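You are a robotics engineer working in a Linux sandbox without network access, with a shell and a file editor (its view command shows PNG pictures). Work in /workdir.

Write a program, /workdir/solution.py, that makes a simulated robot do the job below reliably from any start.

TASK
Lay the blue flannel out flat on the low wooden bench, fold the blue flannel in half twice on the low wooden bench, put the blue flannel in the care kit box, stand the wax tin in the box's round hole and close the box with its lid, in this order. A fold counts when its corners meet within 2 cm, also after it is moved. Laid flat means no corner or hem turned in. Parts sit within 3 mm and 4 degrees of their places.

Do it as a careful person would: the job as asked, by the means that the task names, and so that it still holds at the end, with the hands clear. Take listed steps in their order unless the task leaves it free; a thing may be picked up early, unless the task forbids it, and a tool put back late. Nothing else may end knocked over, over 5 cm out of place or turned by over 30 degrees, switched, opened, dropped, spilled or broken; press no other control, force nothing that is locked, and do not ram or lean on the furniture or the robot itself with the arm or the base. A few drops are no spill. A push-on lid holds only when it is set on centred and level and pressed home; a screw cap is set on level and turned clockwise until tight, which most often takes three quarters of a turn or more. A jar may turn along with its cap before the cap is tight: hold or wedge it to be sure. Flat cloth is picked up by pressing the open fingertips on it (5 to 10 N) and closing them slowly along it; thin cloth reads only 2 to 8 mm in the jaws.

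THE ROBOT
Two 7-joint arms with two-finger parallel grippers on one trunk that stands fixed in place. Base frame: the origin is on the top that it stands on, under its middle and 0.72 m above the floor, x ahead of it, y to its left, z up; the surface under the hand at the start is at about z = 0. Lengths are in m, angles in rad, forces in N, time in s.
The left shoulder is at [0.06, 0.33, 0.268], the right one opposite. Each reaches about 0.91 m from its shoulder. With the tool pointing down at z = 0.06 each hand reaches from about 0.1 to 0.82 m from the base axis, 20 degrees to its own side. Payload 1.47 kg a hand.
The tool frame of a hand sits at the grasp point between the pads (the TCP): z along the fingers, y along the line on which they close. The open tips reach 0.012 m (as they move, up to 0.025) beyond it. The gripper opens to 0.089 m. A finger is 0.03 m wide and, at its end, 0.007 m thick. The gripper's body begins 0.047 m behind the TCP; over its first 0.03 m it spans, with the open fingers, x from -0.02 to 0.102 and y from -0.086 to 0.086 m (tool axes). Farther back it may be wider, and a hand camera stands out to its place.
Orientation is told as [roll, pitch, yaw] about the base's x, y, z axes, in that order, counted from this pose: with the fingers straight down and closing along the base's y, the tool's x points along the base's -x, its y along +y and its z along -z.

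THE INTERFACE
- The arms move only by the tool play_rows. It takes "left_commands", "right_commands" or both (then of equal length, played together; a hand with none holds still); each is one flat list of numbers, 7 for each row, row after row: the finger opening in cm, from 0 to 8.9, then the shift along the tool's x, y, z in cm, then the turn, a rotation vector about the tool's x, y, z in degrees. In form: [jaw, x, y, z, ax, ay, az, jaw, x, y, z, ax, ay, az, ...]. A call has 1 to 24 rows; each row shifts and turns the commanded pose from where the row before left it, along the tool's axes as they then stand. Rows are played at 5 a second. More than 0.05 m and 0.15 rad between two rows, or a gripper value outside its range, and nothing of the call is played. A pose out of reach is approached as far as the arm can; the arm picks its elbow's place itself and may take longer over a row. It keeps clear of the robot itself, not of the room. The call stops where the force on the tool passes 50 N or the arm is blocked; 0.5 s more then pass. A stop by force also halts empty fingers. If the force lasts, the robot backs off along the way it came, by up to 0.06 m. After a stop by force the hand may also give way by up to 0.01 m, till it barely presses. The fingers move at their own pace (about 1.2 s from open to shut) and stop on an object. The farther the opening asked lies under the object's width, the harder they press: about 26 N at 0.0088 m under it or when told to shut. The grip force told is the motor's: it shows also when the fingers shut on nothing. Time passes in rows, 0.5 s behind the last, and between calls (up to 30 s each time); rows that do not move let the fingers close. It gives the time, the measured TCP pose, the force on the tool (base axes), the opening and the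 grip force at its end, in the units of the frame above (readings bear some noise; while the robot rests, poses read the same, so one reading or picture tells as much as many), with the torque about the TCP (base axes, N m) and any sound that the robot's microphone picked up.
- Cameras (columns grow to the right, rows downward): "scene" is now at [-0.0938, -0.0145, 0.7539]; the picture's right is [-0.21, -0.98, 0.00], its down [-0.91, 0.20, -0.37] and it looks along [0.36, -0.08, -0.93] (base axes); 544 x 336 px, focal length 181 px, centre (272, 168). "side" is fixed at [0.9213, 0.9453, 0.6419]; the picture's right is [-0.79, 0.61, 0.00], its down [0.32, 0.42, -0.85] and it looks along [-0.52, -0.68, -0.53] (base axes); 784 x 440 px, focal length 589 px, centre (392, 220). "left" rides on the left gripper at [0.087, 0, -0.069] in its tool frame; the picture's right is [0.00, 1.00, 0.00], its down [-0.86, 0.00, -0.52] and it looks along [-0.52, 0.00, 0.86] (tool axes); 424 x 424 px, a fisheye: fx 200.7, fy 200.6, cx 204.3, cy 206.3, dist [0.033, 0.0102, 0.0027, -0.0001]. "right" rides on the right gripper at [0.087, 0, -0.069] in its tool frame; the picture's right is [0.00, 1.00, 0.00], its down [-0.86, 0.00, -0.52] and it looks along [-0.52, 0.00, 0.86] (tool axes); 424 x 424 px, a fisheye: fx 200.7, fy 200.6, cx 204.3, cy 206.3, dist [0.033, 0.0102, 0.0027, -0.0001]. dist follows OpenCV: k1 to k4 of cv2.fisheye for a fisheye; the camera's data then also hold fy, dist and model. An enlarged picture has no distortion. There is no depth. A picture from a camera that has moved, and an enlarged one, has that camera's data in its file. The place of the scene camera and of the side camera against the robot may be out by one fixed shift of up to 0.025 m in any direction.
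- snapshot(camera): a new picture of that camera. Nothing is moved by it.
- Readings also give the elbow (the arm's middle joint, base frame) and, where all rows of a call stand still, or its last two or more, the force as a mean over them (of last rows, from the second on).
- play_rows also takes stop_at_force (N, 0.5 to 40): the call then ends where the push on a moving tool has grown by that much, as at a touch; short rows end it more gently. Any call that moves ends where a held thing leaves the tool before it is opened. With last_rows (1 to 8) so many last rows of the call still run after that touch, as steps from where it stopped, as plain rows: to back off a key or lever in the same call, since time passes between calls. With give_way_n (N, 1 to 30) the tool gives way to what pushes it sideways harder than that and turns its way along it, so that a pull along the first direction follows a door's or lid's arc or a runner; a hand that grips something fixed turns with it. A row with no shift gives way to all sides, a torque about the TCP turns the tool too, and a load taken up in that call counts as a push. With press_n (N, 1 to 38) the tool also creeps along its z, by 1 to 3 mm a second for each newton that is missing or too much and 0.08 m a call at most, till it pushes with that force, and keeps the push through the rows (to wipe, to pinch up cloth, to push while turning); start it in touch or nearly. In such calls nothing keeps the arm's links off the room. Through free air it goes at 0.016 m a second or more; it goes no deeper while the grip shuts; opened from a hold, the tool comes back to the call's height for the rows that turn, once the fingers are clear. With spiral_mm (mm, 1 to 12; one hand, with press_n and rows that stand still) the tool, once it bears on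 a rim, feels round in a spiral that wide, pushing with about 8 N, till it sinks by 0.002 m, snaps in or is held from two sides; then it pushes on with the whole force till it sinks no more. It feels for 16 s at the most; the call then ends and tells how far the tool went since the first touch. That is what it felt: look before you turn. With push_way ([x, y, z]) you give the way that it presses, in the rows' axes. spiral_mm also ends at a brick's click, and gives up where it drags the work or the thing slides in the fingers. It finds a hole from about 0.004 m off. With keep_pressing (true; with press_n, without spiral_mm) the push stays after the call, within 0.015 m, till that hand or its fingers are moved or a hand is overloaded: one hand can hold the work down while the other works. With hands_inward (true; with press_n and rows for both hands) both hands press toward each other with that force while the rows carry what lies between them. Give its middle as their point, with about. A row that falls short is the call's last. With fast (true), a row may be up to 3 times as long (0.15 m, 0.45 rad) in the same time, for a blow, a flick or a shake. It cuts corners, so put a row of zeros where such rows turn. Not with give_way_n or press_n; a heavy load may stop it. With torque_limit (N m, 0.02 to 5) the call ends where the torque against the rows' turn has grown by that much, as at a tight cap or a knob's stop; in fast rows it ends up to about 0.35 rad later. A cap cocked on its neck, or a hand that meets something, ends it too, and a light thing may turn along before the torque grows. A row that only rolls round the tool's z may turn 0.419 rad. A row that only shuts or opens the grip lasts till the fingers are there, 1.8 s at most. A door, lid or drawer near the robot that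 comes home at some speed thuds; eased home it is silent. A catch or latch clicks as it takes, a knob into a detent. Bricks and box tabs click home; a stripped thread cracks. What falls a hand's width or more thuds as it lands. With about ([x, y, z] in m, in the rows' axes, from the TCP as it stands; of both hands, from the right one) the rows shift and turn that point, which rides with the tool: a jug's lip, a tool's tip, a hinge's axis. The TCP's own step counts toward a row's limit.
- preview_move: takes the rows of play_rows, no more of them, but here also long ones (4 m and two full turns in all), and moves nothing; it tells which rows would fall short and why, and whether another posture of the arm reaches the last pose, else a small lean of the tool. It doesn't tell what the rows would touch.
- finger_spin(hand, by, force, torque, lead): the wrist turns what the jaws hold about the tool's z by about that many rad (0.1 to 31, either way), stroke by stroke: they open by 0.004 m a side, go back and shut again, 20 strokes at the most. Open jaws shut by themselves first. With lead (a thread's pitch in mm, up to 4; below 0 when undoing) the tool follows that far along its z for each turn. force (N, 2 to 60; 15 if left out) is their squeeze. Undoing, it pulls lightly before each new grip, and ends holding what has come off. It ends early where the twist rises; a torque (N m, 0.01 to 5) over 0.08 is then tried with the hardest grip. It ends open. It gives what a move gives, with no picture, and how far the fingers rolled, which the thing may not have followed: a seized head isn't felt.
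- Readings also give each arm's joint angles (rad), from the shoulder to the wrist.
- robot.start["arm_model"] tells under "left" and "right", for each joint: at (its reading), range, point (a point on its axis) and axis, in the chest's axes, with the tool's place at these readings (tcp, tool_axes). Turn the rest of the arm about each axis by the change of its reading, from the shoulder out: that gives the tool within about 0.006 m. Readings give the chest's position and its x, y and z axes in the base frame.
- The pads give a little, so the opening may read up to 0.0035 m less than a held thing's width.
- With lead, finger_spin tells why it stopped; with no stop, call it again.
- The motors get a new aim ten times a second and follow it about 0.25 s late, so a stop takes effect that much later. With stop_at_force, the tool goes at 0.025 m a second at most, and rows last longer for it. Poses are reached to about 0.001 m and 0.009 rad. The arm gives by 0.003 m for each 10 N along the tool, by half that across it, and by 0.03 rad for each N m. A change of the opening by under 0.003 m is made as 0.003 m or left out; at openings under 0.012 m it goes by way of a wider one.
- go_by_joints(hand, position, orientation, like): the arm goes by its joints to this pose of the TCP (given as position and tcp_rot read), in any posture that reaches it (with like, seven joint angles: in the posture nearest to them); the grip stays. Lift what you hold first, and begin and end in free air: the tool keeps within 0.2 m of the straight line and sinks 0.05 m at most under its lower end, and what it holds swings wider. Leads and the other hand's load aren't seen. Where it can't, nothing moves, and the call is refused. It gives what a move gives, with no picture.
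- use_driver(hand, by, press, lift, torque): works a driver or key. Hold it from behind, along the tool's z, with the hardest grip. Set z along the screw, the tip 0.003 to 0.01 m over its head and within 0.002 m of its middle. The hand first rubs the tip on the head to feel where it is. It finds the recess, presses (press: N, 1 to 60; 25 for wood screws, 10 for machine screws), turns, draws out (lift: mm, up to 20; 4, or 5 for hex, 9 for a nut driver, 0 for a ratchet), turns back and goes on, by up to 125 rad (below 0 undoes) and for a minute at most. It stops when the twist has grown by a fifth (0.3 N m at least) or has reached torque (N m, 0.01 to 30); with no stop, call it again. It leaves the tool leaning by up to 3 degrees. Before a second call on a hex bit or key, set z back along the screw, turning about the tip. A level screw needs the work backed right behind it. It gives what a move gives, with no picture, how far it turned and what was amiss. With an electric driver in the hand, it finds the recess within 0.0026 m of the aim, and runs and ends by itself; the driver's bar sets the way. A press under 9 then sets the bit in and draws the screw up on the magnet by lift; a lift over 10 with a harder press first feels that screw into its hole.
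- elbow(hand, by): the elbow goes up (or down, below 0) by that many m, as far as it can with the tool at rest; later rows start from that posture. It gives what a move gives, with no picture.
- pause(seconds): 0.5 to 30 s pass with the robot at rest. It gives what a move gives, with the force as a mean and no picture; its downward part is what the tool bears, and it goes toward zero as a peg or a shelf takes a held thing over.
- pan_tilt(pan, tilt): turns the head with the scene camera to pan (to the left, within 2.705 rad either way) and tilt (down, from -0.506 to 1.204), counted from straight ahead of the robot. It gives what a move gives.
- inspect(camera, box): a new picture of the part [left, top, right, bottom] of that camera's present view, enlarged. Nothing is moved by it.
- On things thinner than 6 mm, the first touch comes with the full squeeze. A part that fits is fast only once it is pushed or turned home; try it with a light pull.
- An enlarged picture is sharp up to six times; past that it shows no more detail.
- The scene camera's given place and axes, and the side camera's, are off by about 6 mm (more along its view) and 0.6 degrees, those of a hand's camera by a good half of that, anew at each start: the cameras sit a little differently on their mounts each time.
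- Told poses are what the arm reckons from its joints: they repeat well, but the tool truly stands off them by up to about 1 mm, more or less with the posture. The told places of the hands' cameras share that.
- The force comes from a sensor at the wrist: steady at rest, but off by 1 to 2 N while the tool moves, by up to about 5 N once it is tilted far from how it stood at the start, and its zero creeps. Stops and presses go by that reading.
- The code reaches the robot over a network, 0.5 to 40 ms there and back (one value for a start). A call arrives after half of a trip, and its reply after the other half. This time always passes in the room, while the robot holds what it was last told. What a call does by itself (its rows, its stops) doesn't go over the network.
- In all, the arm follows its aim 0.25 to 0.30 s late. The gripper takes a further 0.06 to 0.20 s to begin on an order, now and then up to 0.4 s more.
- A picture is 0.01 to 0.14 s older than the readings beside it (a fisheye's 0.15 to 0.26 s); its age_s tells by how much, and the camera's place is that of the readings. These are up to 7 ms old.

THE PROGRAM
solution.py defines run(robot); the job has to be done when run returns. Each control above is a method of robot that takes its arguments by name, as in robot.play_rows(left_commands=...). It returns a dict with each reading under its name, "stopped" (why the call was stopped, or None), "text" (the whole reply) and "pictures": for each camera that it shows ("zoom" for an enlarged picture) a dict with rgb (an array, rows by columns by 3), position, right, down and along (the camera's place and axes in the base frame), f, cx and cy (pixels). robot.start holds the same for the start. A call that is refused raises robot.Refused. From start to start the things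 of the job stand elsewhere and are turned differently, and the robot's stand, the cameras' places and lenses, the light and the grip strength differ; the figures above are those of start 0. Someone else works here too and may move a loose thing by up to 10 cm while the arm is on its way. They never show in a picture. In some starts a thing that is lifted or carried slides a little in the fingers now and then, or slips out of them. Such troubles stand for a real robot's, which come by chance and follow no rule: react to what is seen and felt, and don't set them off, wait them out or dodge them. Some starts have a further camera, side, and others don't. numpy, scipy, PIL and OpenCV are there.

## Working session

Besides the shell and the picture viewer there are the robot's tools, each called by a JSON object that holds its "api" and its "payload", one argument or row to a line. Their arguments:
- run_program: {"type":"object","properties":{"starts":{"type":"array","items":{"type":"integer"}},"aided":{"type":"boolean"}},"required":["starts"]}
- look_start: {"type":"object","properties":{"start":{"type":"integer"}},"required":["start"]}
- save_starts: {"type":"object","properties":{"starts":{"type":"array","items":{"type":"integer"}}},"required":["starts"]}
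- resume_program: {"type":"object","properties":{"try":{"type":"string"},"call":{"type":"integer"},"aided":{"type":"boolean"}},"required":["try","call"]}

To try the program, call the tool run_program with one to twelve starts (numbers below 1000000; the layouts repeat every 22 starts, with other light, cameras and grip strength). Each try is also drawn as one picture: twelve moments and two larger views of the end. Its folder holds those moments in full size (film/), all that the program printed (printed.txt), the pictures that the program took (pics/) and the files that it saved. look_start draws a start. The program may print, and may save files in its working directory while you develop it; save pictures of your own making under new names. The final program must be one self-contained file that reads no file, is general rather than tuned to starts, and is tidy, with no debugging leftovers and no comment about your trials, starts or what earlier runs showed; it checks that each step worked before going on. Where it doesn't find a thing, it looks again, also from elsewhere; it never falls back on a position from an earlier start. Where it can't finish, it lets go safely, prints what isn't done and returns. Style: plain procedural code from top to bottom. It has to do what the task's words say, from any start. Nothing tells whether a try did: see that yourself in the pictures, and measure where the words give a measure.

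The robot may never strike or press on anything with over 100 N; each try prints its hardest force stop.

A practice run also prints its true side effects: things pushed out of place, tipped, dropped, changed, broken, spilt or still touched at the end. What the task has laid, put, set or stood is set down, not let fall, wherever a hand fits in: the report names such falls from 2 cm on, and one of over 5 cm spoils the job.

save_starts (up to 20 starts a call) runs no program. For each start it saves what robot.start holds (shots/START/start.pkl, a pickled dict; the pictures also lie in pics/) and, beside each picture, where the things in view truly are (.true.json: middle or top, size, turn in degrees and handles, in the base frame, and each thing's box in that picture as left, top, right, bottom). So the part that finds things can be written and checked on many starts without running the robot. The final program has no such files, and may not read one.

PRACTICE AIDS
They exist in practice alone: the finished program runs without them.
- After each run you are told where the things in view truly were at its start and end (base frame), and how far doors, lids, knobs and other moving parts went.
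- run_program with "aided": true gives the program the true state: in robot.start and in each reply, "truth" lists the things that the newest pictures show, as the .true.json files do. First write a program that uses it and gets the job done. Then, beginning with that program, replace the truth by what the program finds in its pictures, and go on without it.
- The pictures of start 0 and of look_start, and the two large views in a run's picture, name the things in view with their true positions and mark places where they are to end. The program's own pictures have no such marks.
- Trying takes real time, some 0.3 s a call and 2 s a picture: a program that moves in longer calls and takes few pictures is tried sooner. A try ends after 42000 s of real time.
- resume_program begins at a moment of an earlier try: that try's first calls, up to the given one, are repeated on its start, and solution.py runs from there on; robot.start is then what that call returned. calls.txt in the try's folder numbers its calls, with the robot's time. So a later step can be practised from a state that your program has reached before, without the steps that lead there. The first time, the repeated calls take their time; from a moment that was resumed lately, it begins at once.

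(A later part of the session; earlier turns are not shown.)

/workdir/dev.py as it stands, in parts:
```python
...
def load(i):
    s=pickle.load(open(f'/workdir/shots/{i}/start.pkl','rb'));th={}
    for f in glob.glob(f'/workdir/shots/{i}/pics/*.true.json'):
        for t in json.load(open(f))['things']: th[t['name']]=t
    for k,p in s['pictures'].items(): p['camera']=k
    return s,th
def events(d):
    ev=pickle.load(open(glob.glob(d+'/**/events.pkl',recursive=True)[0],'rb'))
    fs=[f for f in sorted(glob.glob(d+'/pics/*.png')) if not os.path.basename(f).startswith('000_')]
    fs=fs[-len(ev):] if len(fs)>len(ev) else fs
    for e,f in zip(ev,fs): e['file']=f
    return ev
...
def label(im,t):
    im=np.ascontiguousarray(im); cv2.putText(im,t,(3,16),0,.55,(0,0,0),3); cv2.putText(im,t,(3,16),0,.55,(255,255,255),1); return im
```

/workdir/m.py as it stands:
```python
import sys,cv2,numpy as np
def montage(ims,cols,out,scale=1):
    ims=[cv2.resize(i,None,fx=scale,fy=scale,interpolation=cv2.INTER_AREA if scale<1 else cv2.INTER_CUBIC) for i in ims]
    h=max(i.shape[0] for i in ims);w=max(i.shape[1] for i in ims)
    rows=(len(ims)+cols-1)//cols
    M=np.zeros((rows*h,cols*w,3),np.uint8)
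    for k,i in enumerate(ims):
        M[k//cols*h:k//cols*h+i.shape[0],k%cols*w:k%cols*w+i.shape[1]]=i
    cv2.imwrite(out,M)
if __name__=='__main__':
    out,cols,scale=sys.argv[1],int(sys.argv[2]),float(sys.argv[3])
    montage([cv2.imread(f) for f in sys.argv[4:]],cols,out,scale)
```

```bash
cd /workdir && for d in 065 066; do echo == $d; tail -62 runs/${d}_start13/solution.py | grep -n "pose(\|toward\|squeeze\|press" | cut -c1-220; done; cat src/state.py | head -30; cat src/l9.py | head -70
```

```text
== 065
18:        grip = pose(edge + (0.008 - bite) / 2 * out, 0.008, angle_of(-side), bite + 0.008, 0.07 * out + V["lean"] * side)
20:        paths[hand] = [grip] + [pose(held + share * (goal - held), z, grip[3] - 0.3 * share**2 * (hand == "left"), 0, V["lean"] * side - tip * V["tip"] * out * (hand == "right"))
31:    squeeze({hand: [changed(grip, xy=grip[:2] - out * (grip[6] - max(jaw, 0.005)) / 2, jaw=jaw) for jaw in jaws] for hand, grip in grips.items()}, V["press"])
43:    V.update({"steps": 1, "jam": 0.02, "box": 0.015, "bite": 0.025, "inset": 0.019, "lean": 0.1, "short": 0.008, "tip": 0.3, "low": 0.011, "press": 7})
55:        must(move({hand: changed(measured(hand), z=0.1, toward=toward_of(paths[hand][1])) for hand in HANDS}))
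== 066
12:        grip = pose(edge + (0.007 - bite) / 2 * out, 0.008, angle_of(-side), bite + 0.007, V["step"] / (bite + 0.014) * out)
14:        paths[hand] = [grip] + [pose(held + share * (goal - held), z, grip[3] - 0.3 * share**2 * (hand == "left"), 0, V["lean"] * side - tip * V["tip"] * out * (hand == "right"))
24:    play({hand: [grip] * 4 for hand, grip in grips.items()}, press_n=V["press"])
28:    note_flap("pressed", np.r_[sum(far) / 2, 0.02], 0)
30:    squeeze({hand: [changed(grip, xy=grip[:2] - out * (grip[6] - max(jaw, 0.005)) / 2, z=measured(hand)[2], jaw=jaw, toward=V["step"] / (max(jaw, 0.013) + 0.007) * out) for jaw in jaws]
31:             for hand, grip in grips.items()}, V["press"])
45:    V.update({"steps": 1, "jam": 0.02, "box": 0.015, "bite": 0.030, "inset": 0.007, "lean": 0.03, "short": 0.008, "tip": 0.0, "low": 0.011, "press": 8, "step": 0.0018})
55:        must(move({hand: changed(measured(hand), z=0.1, toward=toward_of(paths[hand][1])) for hand in HANDS}))
def restore(robot):
    ROBOT.update(robot.start, robot=robot)
    ROBOT["bench pictures"] = []
    JAW.update({h: (0 if ROBOT[h + "_grasp_force"] > 5 else width(h)) for h in HANDS})
    MOUNT.update({k: np.array(v) for k, v in {'left': [-0.0014, 0.00332, 0.00349, 0.00943, 0.0, 0.00174], 'right': [0.0, 0.0, 0.0, 0.0, 0.0, 0.0]}.items()})
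    AT.update(box=np.array([0.686, 0.254] + [np.radians(45.0), RIM, 0, 0]), lid=np.array([0.22, -0.223] + [np.radians(43.0), LID_TOP, 0, 0]), tin=np.array([0.126, -0.011] + [0, TIN_TOP, 0, 0]), flannel=np.array([0.39, 0.086]))
    BENCH[:] = [4.847, 4.5387, 4.2056]
    AT["creases"] = [heading(np.radians(-54))]
    if type(robot).__name__ != "Mock": SIDECAM["side"] = {k: np.array(v) for k, v in {'position': [1.4364, 0.1484, 0.3572], 'right': [0.0678, 0.9977, 0.0], 'down': [0.2215, -0.0151, -0.9751], 'along': [-0.9728, 0.0662, -0.222], 'f': 543.4, 'cx': 392.0, 'cy': 220.0}.items()}
    if type(robot).__name__ == "Mock": robot.cloth = rectangle(AT["flannel"], angle_of(AT["creases"][0]), (0.148, 0.296)); robot.box[:2] = AT["box"][:2]; robot.lid[:3] = AT["lid"][:3]

def note_flap(tag, point, size=0.07):
    for hand in HANDS[:1 + (tag in ("taken", "lifted"))]:
        TAG[0] = "flap " + tag; picture(hand, (120, 170, 300, 350))
    t = truth("blue flannel")
    oc = np.array(t["own_corners"]); q = 1000 * (oc[:, :2] - V["origin"])
    STAT.append("\n    %s w%.1f/%.1f top%.0f " % (tag, 1000 * width("left"), 1000 * width("right"), 1000 * t["top_z"]) + " ".join("%d(%.0f %.0f z%.0f)" % (k, -q[k] @ AT["creases"][1], -q[k] @ AT["creases"][0], 1000 * oc[k, 2]) for k in range(4)))
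    if size: spy("flap side " + tag, point, size)


def fold_over(view):
    corners, out = corners_of(view), left_of(AT["creases"][0])
    out = out * np.sign(out @ way_into_box()[1])
    near, far = (sorted(corners[k], key=lambda c: -c @ left_of(out)) for k in np.argsort(corners @ out).reshape(2, 2))
    out = unit(sum(far) - sum(near))
    bite, paths = V["bite"], {}
    for hand, sign, start, end in zip(HANDS, (1, -1), far, near):
        side = sign * left_of(out)
        edge, goal = start - V["inset"] * side, end - V["inset"] * side + V["short"] * out
        grip = pose(edge + (0.007 - bite) / 2 * out, 0.008, angle_of(-side), bite + 0.007, V["step"] / (bite + 0.014) * out)
        held = edge - (bite - 0.002) * out
        paths[hand] = [grip] + [pose(held + share * (goal - held), z, grip[3] - 0.3 * share**2 * (hand == "left"), 0, V["lean"] * side - tip * V["tip"] * out * (hand == "right"))
                                for share, z, tip in ((0.03, 0.035, 0), (0.3, 0.095, 0), (0.6, 0.1, 0.3), (0.87, 0.055, 0.8), (0.99, 0.025, 1), (1, V["low"], 1))]
    log("over", paths, way_gap(paths["left"], paths["right"]))
    paths = best_turns(paths)
    V["origin"] = near[int(near[0] @ AT["creases"][0] > near[1] @ AT["creases"][0])]
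    AT["creases"] = [AT["creases"][0], out]
    travel({hand: changed(path[0], z=0.1) for hand, path in paths.items()})
    grips = {hand: path[0] for hand, path in paths.items()}
    come_down(grips)
    free = {hand: np.array(ROBOT[hand + "_torque"]) for hand in grips}
    step = dict.fromkeys(HANDS, V["step"])
    for _ in range(5):
        play({hand: [changed(grip, z=min(measured(hand)[2], 0.004), toward=step[hand] / (grip[6] + 0.007) * out)] * 4 for hand, grip in grips.items()}, press_n=V["press"])
        load = {hand: -(ROBOT[hand + "_torque"] - free[hand])[:2] @ left_of(out) for hand in HANDS}
        STAT.append("\n  " + " ".join("%s step%.1f z%.1f out%.2f side%.2f F%.1f" % (hand[0], 1000 * step[hand], 1000 * measured(hand)[2], load[hand], (ROBOT[hand + "_torque"] - free[hand])[:2] @ out, ROBOT[hand + "_wrist_force"][2]) for hand in HANDS))
        if min(load.values()) > 0.02:
            break
        step = {hand: step[hand] + 0.0007 * (load[hand] <= 0.02) for hand in HANDS}
    note_flap("pressed", np.r_[sum(far) / 2, 0.02], 0)
    jaws = np.r_[np.arange(bite + 0.007, 0.0125, -0.004), 0, 0]
    squeeze({hand: [changed(grip, xy=grip[:2] - out * (grip[6] - max(jaw, 0.005)) / 2, z=measured(hand)[2], jaw=jaw, toward=step[hand] / (max(jaw, 0.013) + 0.007) * out) for jaw in jaws]
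             for hand, grip in grips.items()}, V["press"])
    note_flap("taken", np.r_[sum(far) / 2, 0.02], 0.1)
    must(move({hand: path[1] for hand, path in paths.items()}, step=0.02))
    note_flap("lifted", np.r_[sum(far) / 2, 0.02], 0.1)
    must(move({hand: path[2:4] for hand, path in paths.items()}, step=0.02))
    note_flap("over", np.r_[view["centre"], 0.04], 0.17)
    must(move({hand: path[4:] for hand, path in paths.items()}, step=0.015))
    note_flap("down", np.r_[(sum(near) / 2 + view["centre"]) / 2, 0.01], 0.12)
    AT["flannel"] = (sum(near) / 2 + view["centre"]) / 2
    return paths, out, near


def run(robot):
    restore(robot)
    V.update({"steps": 1, "jam": 0.02, "box": 0.015, "bite": 0.030, "inset": 0.007, "lean": 0.03, "short": 0.008, "tip": 0.0, "low": 0.011, "press": 8, "step": 0.0025})
    V.update(XVAR)
    try:
        view = see_flannel(0.33)
        paths, out, near = fold_over(view)
        opened = {hand: changed(measured(hand), jaw=0.02, xy=measured(hand)[:2] + 0.004 * out) for hand in HANDS}
        must(move(opened, rest=3))
        note_flap("opened", np.r_[sum(near) / 2, 0.01], 0.09)
        must(move({hand: changed(p, z=0.04) for hand, p in opened.items()}, step=0.01))
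        note_flap("left", np.r_[sum(near) / 2, 0.01], 0.09)
        must(move({hand: changed(measured(hand), z=0.1, toward=toward_of(paths[hand][1])) for hand in HANDS}))
        if type(robot).__name__ == "Mock": robot.cloth = rectangle(AT["flannel"], angle_of(AT["creases"][0]), (0.148, 0.148))
        view = see_flannel(0.26); cloth_stat(folds_shown(view), view); stack_stat(view)
        spy("flap side away", np.r_[AT["flannel"], 0.01], 0.12)
```

```bash
cd /workdir && python3 - <<'E'
exec(open('/workdir/dev.py').read())
s,th=load(0)
for h in ('left',):
    print([j['range'] for j in s['arm_model'][h]['joints']] if 'joints' in s['arm_model'][h] else s['arm_model'][h])
for st in (110,111,114,119,121,123,126,129):
    ev=events('runs/069_start%d'%st)
    t=[e for e in ev if e['tag']=='flap down'][0]['clock']
    L=[l for l in open('runs/069_start%d/moves.txt'%st) if abs(float(l.split()[0])-t)<0.3]
    print(st,L[-1].strip())
E
cat mock.py | head -80
```

```text
{'at': [-0.99536, -0.39776, 0.5133, 2.16613, 0.20054, 1.32732, 2.57803], 'range': [[-3.05433, 3.05433], [-2.02458, 2.05949], [-3.05433, 3.05433], [-0.05236, 3.15905], [-3.05433, 3.05433], [-1.65806, 3.10669], [-3.05433, 3.05433]], 'point': [[0.06, 0.33, 0.0], [0.06, 0.33, 0.0], [-0.0018, 0.2348, 0.2702], [0.0428, 0.2561, 0.2879], [0.3474, 0.4306, 0.2803], [0.3474, 0.4306, 0.2803], [0.4121, 0.4712, 0.1836]], 'axis': [[0.0, 0.0, -1.0], [-0.8389, 0.5442, 0.0], [0.2108, 0.325, -0.9219], [-0.4845, 0.8539, 0.1902], [-0.8212, -0.5188, 0.2376], [-0.5348, 0.845, -0.0033], [-0.0049, 0.0009, 1.0]], 'slides': [False, False, False, False, False, False, False], 'tcp': [0.4128, 0.4711, 0.0338], 'tool_axes': [[-1.0, -0.0008, -0.0049], [-0.0008, 1.0, -0.0009], [0.0049, -0.0009, -1.0]]}
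110 250.2 play_rows l [ 0.242  0.068  0.013 -1.424] [ 0.74 -0.09  0.23  2.82  0.09  0.39  2.61] 0.0031 20.7 r [ 0.262 -0.066  0.012 -4.558] [ 0.76 -0.04  0.16  2.77  0.06  0.4   2.27] 0.0051 21.0
111 238.5 play_rows l [ 0.24   0.13   0.012 -1.312] [ 0.57 -0.26  0.32  2.98  0.24  0.4   2.49] 0.0049 27.8 r [ 0.269  0.001  0.011 -4.456] [0.88 0.12 0.12 2.56 0.02 0.44 2.3 ] 0.0019 28.0
114 233.2 play_rows l [ 0.247  0.111  0.013 -1.323] [ 0.6  -0.2   0.3   2.92  0.18  0.39  2.55] 0.0051 3.8 r [ 0.278 -0.018  0.012 -4.461] [0.83 0.09 0.12 2.6  0.03 0.43 2.24] 0.0019 3.3
119 231.6 play_rows l [ 0.238  0.118  0.014 -1.246] [ 0.65 -0.24  0.27  2.96  0.21  0.39  2.62] 0.0048 28.1 r [ 0.277 -0.006  0.012 -4.391] [0.88 0.11 0.09 2.56 0.04 0.44 2.18] 0.0048 27.8
121 243.5 play_rows l [ 0.238  0.118  0.012 -1.3  ] [ 0.6  -0.24  0.33  2.96  0.22  0.38  2.56] 0.004 4.5 r [ 0.27  -0.01   0.012 -4.442] [0.86 0.09 0.12 2.59 0.02 0.44 2.26] 0.0019 24.1
123 235.7 play_rows l [ 0.266  0.08   0.013 -1.316] [ 0.63 -0.08  0.26  2.8   0.09  0.38  2.64] 0.0045 22.5 r [ 0.296 -0.05   0.012 -4.452] [0.78 0.05 0.08 2.64 0.05 0.43 2.13] 0.0064 10.4
126 266.4 play_rows l [ 0.25   0.109  0.014 -1.307] [ 0.61 -0.19  0.29  2.91  0.18  0.39  2.56] 0.004 28.1 r [ 0.28  -0.02   0.014 -4.452] [0.84 0.08 0.11 2.6  0.03 0.44 2.23] 0.0048 17.3
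129 213.8 play_rows l [ 0.239  0.076  0.013 -1.415] [ 0.69 -0.12  0.29  2.84  0.12  0.39  2.59] 0.0044 27.3 r [ 0.259 -0.056  0.011 -4.557] [ 0.79 -0.02  0.15  2.74  0.05  0.4   2.31] 0.0036 7.5
"""Kinematic stand-in for the robot with a crude renderer: lets all code paths run and checks row limits."""
import sys,pickle,numpy as np,glob,json,os,cv2
from scipy.spatial.transform import Rotation as Rot
R0=np.diag([-1.,1,-1])
rng=np.random.default_rng(0)
TEX=1+0.12*cv2.GaussianBlur(rng.normal(size=(1600,1600)),(0,0),2)*5
def H(a): return np.array([np.cos(a),np.sin(a)])
def rect(c,yaw,a,b): u,v=H(yaw)*a/2,H(yaw+np.pi/2)*b/2; return np.array([u+v,v-u,-u-v,u-v])+c[:2]
class Mock:
    class Refused(Exception): pass
    def __init__(s,i):
        s.start=pickle.load(open(f'/workdir/shots/{i}/start.pkl','rb')); th={}
        for f in glob.glob(f'/workdir/shots/{i}/pics/*.true.json'):
            for t in json.load(open(f))['things']: th[t['name']]=t
        s.r={k:v for k,v in s.start.items() if k!='pictures'}
        s.box=np.r_[np.array(th['care kit box inside']['top'][:2])+[-.0248,.0248],np.pi/4,0]
        s.lid=np.r_[th['maple box lid']['centre'][:2],np.radians(th['maple box lid']['yaw']),0]; s.tin=np.r_[th['red wax tin']['centre'][:2],0,0]
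        oc=np.array(th['blue flannel']['own_corners'])[:,:2]; d=oc[2]-oc[3]; n=np.array([d[1],-d[0]])/np.linalg.norm(d)*0.13
        s.cloth=np.array([oc[3]+n,oc[2]+n,oc[2],oc[3]]); s.own=None; s.held=None; s.cam=s.start['pictures']['left']; s.tell(); s.start['truth']=s.r['truth']; s.start['pictures']={}
    def tell(s):
        oc=np.c_[s.cloth if s.own is None else s.own,[0]*4]
        s.r['truth']=[dict(name='blue flannel',own_corners=oc.tolist(),centre=[*s.cloth.mean(0),0],top_z=.01,lies_open=.99)]+[dict(name=n,centre=[*p[:2],p[3]],yaw=np.degrees(p[2]),tilt=0) for n,p in(('care kit box',s.box),('maple box lid',s.lid),('red wax tin',s.tin))]
    def pose(s,h): return np.array(s.r[h+'_position']),Rot.from_euler('xyz',s.r[h+'_tcp_rot']).as_matrix()@R0
    def play_rows(s,fast=False,**k):
        s.r['stopped']=None
        for h in('left','right'):
            if h+'_commands' not in k: continue
            rows=np.array(k[h+'_commands']).reshape(-1,7); assert len(rows)<=24
            p,R=s.pose(h); q=list(s.r[h+'_joint angles']); sh=np.array([.06,.33 if h=='left' else -.33]); q[2]=0
            for r in rows:
                m=3 if fast else 1
                assert np.linalg.norm(r[1:4])<=5*m and np.radians(np.linalg.norm(r[4:]))<=.15*m and 0<=r[0]<=8.9,r
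                a0=np.arctan2(*(p[:2]-sh)[::-1]); dp=R@r[1:4]/100; p=p+dp;R=R@Rot.from_rotvec(r[4:],degrees=True).as_matrix()
                q[6]+=(-np.radians(r[6])-(np.arctan2(*(p[:2]-sh)[::-1])-a0))*(1 if h=='left' else -1)
                w=p-0.0*R[:,2]-0.3*R[:,2]; d=np.linalg.norm([np.linalg.norm(w[:2]-sh)-0.076,w[2]-0.321])
                if d>0.655 or abs(q[6])>3.05: print('  !! out of range',h,p.round(3),round(d,3),round(q[6],2))
                if h=='left':
                    if s.held is not None: s.held+=[dp[0],dp[1],-np.radians(r[6]),dp[2]]
                    if r[0]>0.1: s.held=None
                    elif s.held is None:
                        for t in(s.tin,s.lid):
                            if np.linalg.norm(t[:2]-p[:2])<.01 and p[2]<t[3]+.05: s.held=t
            if k.get('stop_at_force') in (3,4) and h=='left':
                dz=(0.053 if s.held is s.lid else 0.018 if s.held is s.tin else 0.048 if s.lid[3]>0.02 else 0.037)+0.025-p[2]; p=p+[0,0,dz]
                if s.held is not None: s.held[3]+=dz
            if k.get('press_n') and p[2]<0.04: p[2]=0.0263
            s.r[h+'_position']=list(p);s.r[h+'_tcp_rot']=list(Rot.from_matrix(R@R0).as_euler('xyz'));s.r[h+'_joint angles']=q
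            s.r[h+'_grip_width']=max(rows[-1,0]/100,.004 if (k.get('press_n') or 9)>6 else .0025) if s.held is None or h=='right' else (.051 if s.held is s.tin else .02);s.r[h+'_grasp_force']=25
        s.r['clock']+=len(rows)*.2+.5
        return dict(s.r,pictures={})
    def go_by_joints(s,hand,position,orientation,like):
        p0,R0_=s.pose(hand); s.r['stopped']=None; s.r[hand+'_joint angles']=list(like); s.r[hand+'_position']=list(position); s.r[hand+'_tcp_rot']=list(orientation); s.r['clock']+=1.5
        p,R=s.pose(hand); sh=np.array([.06,.33 if hand=='left' else -.33]); w=p-0.3*R[:,2]; d=np.linalg.norm([np.linalg.norm(w[:2]-sh)-0.076,w[2]-0.321])
        if d>0.655 or abs(like[6])>3.05: print('  !! joints out of range',hand,p.round(3),round(d,3),round(like[6],2))
        if hand=='left' and s.held is not None: s.held+=[*(p-p0)[:2],np.arctan2(R[1,0],R[0,0])-np.arctan2(R0_[1,0],R0_[0,0]),(p-p0)[2]]
        return dict(s.r,pictures={})
    def pause(s,seconds): return dict(s.r,pictures={})
    def camera(s,h):
        p,R=s.pose(h); al=np.array([-.52,0,.854]); return dict(s.cam,position=p+R@[.087,0,-.069],right=R[:,1],along=R@al,down=R@np.cross(al,[0,1,0]))
    def render(s,c):
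        eye,d=s.g['rays'](c,np.stack(np.meshgrid(np.arange(424.),np.arange(424.)),-1),np.zeros(6)); d[...,2]=np.minimum(d[...,2],-1e-3)
        at=lambda z:(eye+d*((z-eye[2])/d[...,2:]))[...,:2]
        def loc(p,z): q=at(z+p[3])-p[:2]; return q@H(p[2]),q@H(p[2]+np.pi/2)
        ij=((at(0)+.5)*1000).astype(int)%1600; im=TEX[ij[...,0],ij[...,1]][...,None]*np.array([160,120,90.])
        u,v=loc(s.box,.005); ins=(abs(u)<.106)&(abs(v)<.141); im[ins]=(65,80,65); im[ins&(v>.065)]=(130,75,55)
        u,v=loc(s.box,.015); im[(abs(u)<.106)&(abs(v-.103)<.038)&(np.hypot(u,v-.1)>.027)]=(225,185,115)
        q=at(.002); e=np.roll(s.cloth,-1,0)-s.cloth; cr=np.array([e[k,0]*(q[...,1]-s.cloth[k,1])-e[k,1]*(q[...,0]-s.cloth[k,0]) for k in range(4)])
        im[(cr>0).all(0)|(cr<0).all(0)]=(70,120,190)
        for z in np.linspace(0.005,.044,12):
            u,v=loc(s.box,z); o=np.maximum(abs(u)-.106,abs(v)-.141); im[(o<0)&(o>-.006)]=(130,75,55)
        u,v=loc(s.tin,.032); im[np.hypot(u,v)<.026]=(150,140,135); im[np.hypot(u,v)<.0205]=(110,100,97)
        u,v=loc(s.lid,.01); im[(abs(u)<.106)&(abs(v)<.141)]=(225,185,115)
        u,v=loc(s.lid,.025); im[np.hypot(u,v)<.01]=(170,120,20)
        s.tell(); return dict(c,rgb=np.clip(cv2.GaussianBlur(im,(0,0),.7),0,255).astype(np.uint8))
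    def snapshot(s,camera): p=s.render(s.camera(camera)); return dict(s.r,pictures={camera:p})
    def inspect(s,camera,box):
        assert min(box)>=0 and max(box)<=424,box
        c=s.camera(camera); _,d=s.g['rays'](c,np.array([[(box[0]+box[2])/2,(box[1]+box[3])/2]]),np.zeros(6)); al=d[0]; ri=np.cross(c['down'],al); ri/=np.linalg.norm(ri)
        p=s.render(dict(position=c['position'],along=al,right=ri,down=np.cross(al,ri),f=212/np.tan((box[2]-box[0])/400),cx=212,cy=212)); return dict(s.r,pictures={'zoom':p})
def hook(g,m):
```

```bash
cd /workdir && python3 - <<'E'
exec(open('/workdir/dev.py').read())
ims=[]
for s,box in ((114,(0.15,0.38,0.5,0.85)),(121,(0.15,0.35,0.5,0.82)),(126,(0.15,0.36,0.5,0.83)),(110,(0.15,0.36,0.5,0.83))):
    ev=[e for e in events('runs/069_start%d'%s)]
    k=[i for i,e in enumerate(ev) if e['tag']=='flap down'][0]
    e=[e for e in ev[k:] if e['tag']=='zoom'][0]
    im=cv2.imread(e['file']); H=im.shape[0]
    im=im[int(box[1]*H):int(box[3]*H),int(box[0]*H):int(box[2]*H)].astype(float)
    g=im[...,0]; g=cv2.GaussianBlur(g,(0,0),0.8); lo,hi=np.percentile(g[g>im[...,2]],(0.5,99.5)); g=np.clip((g-lo)/(hi-lo),0,1)*255
    ims.append(label(cv2.cvtColor(cv2.resize(g.astype(np.uint8),(480,640),interpolation=cv2.INTER_CUBIC),cv2.COLOR_GRAY2BGR),str(s)))
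cv2.imwrite('/tmp/b.png',np.hstack(ims))
E
ls runs/069_start114/film runs/069_start126/film
```

```text
runs/069_start114/film:
00_0s.png
01_18s.png
02_29s.png
03_45s.png
04_66s.png
05_91s.png
06_109s.png
07_133s.png
08_159s.png
09_191s.png
10_216s.png
11_242s.png

runs/069_start126/film:
00_0s.png
01_17s.png
02_36s.png
03_56s.png
04_76s.png
05_101s.png
06_116s.png
07_141s.png
08_168s.png
09_200s.png
10_236s.png
11_276s.png
```

View /tmp/b.png

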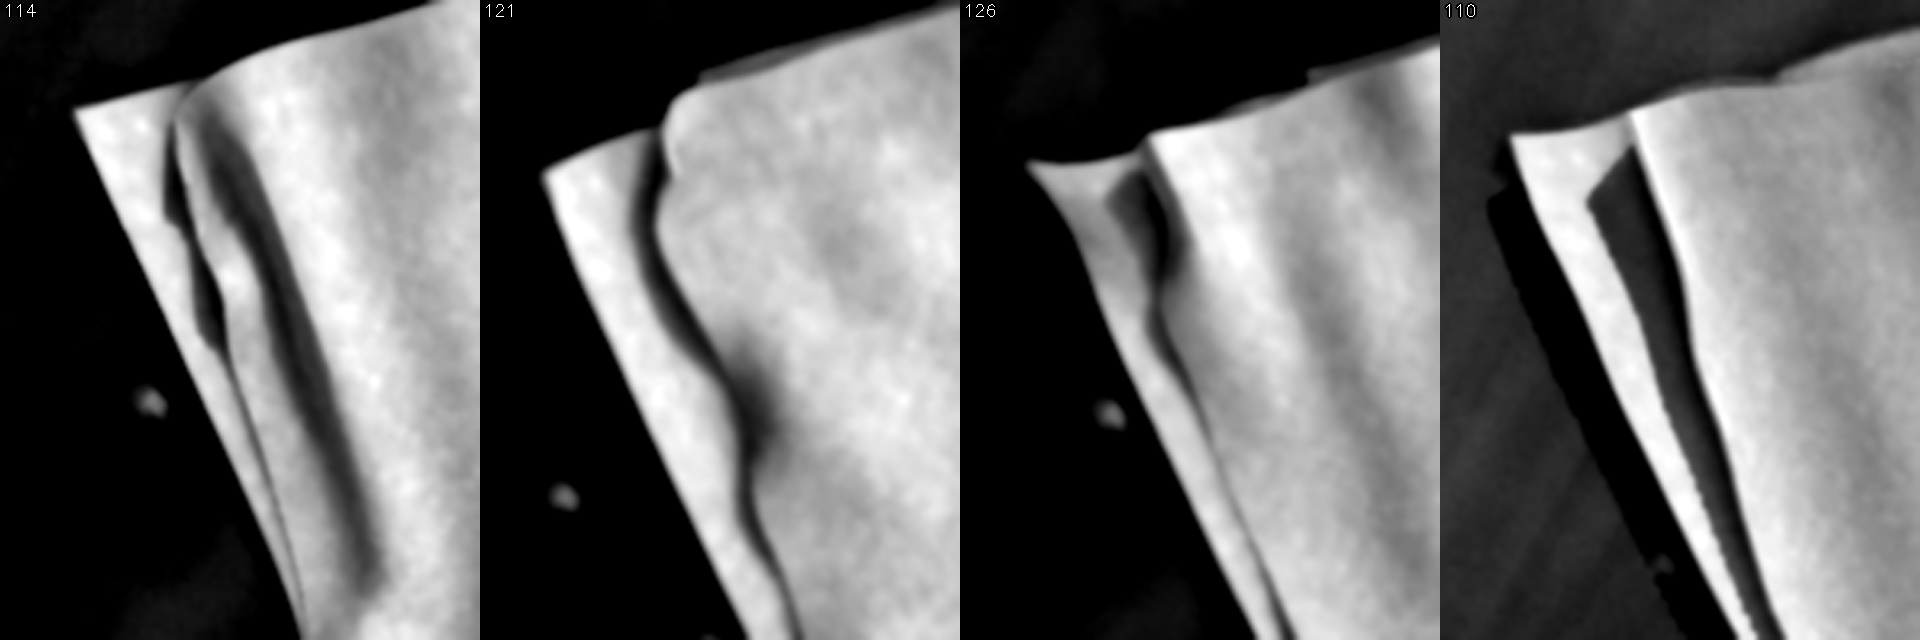

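```bash
cd /workdir; ls; wc -l src/*.py; cat build.py; nproc
```

```text
build.py
bz.py
cfeat.py
cfit.py
corners028.pkl
cornerset.py
cornv.py
cpair.py
cs.py
curl.py
cview.py
cz.py
dev.py
dog.py
ed.py
f1data.py
f2acc.py
f2cent.py
f2data.py
f2err.py
f2take.py
flatf.py
folderr.py
foldf.py
g1.py
g2.py
g3.py
gath.py
geo.py
gripv.py
heapv.py
inhand.py
j.py
lab.sh
lay.py
lidh.py
m.py
mkresume.py
mock.py
ov.py
pairf.py
phase.py
pics
pr.py
raw.py
runs
second.py
seq.py
shear.py
shearq.py
shots
sides.py
solution.py
src
src_027
src_028
src_029
src_032
src_033
src_037
src_038
src_039
src_040
src_043
src_044
src_045
src_046
src_048
src_053
src_056
src_058
src_059
src_064
src_066
st.sh
start0
strokez.py
t_fold.py
takev.py
teasev.py
ten.py
tentd.py
tinf.py
tinh.py
tinq.py
tinv.py
tipd.py
tipe.py
tipf.py
tipg.py
tools_ov.py
topq.py
tops.py
topv.py
v
zoomg.py
    90 src/base.py
   723 src/clothact.py
   197 src/clothvis.py
   178 src/devlog.py
    45 src/e1.py
    15 src/e10.py
    30 src/e2.py
   108 src/e3.py
    20 src/e4.py
   155 src/e5.py
    92 src/e6.py
    24 src/e7.py
    85 src/e8.py
    99 src/e9.py
    40 src/final.py
   135 src/find.py
    37 src/head.py
    28 src/l1.py
    44 src/l2.py
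    34 src/l3.py
    86 src/l4.py
    73 src/l5.py
    56 src/l6.py
    18 src/l7.py
    37 src/l8.py
    74 src/l9.py
   313 src/motion.py
   140 src/plan.py
   213 src/rigid.py
   168 src/rigidact.py
    10 src/state.py
   125 src/vis.py
  3492 total
"""build.py MAIN [PATIENCE] -> solution.py with the development logs; build.py tidy -> without them."""
import sys,ast,os,re
main=sys.argv[1]; tidy=main=='tidy'
parts=['head']+['devlog']*(not tidy)+['vis','clothvis','motion','rigid','plan','find','clothact','rigidact']+(['state'] if main[0]=='l' else [])+['final' if tidy else main]
s='\n'.join(open(f'/workdir/src/{p}.py').read() for p in parts)
if len(sys.argv)>2: s=s.replace('PATIENCE = 1200','PATIENCE = '+sys.argv[2])
s=s.replace('XVAR',os.environ.get('VAR','{}'))
if tidy:
    dev=r'(log|spy|show|check|note_\w+|cloth_stat|stack_stat|STAT\.append)\(|TAG\[0\] ='
    s=''.join(l for l in s.splitlines(True) if not re.match(r'\s*(if [^\n]*: )?(%s)'%dev,l))
    out=[]; L=s.splitlines(True)
    for i,l in enumerate(L):
        m=re.match(r'(\s*)(except .*) as (\w+):\n',l)
        if m:
            body=''
            for n in L[i+1:]:
                if n.strip() and len(n)-len(n.lstrip())<=len(m[1]): break
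                body+=n
            if not re.search(r'\b%s\b'%m[3],body): l=m[1]+m[2]+':\n'
        out.append(l)
    s=re.sub(r'\n{4,}','\n\n\n',''.join(out))
    s=re.sub(r'([^\n])\n\n(# -----)',r'\1\n\n\n\2',s)
ast.parse(s); open('/workdir/solution.py','w').write(s)
2
```

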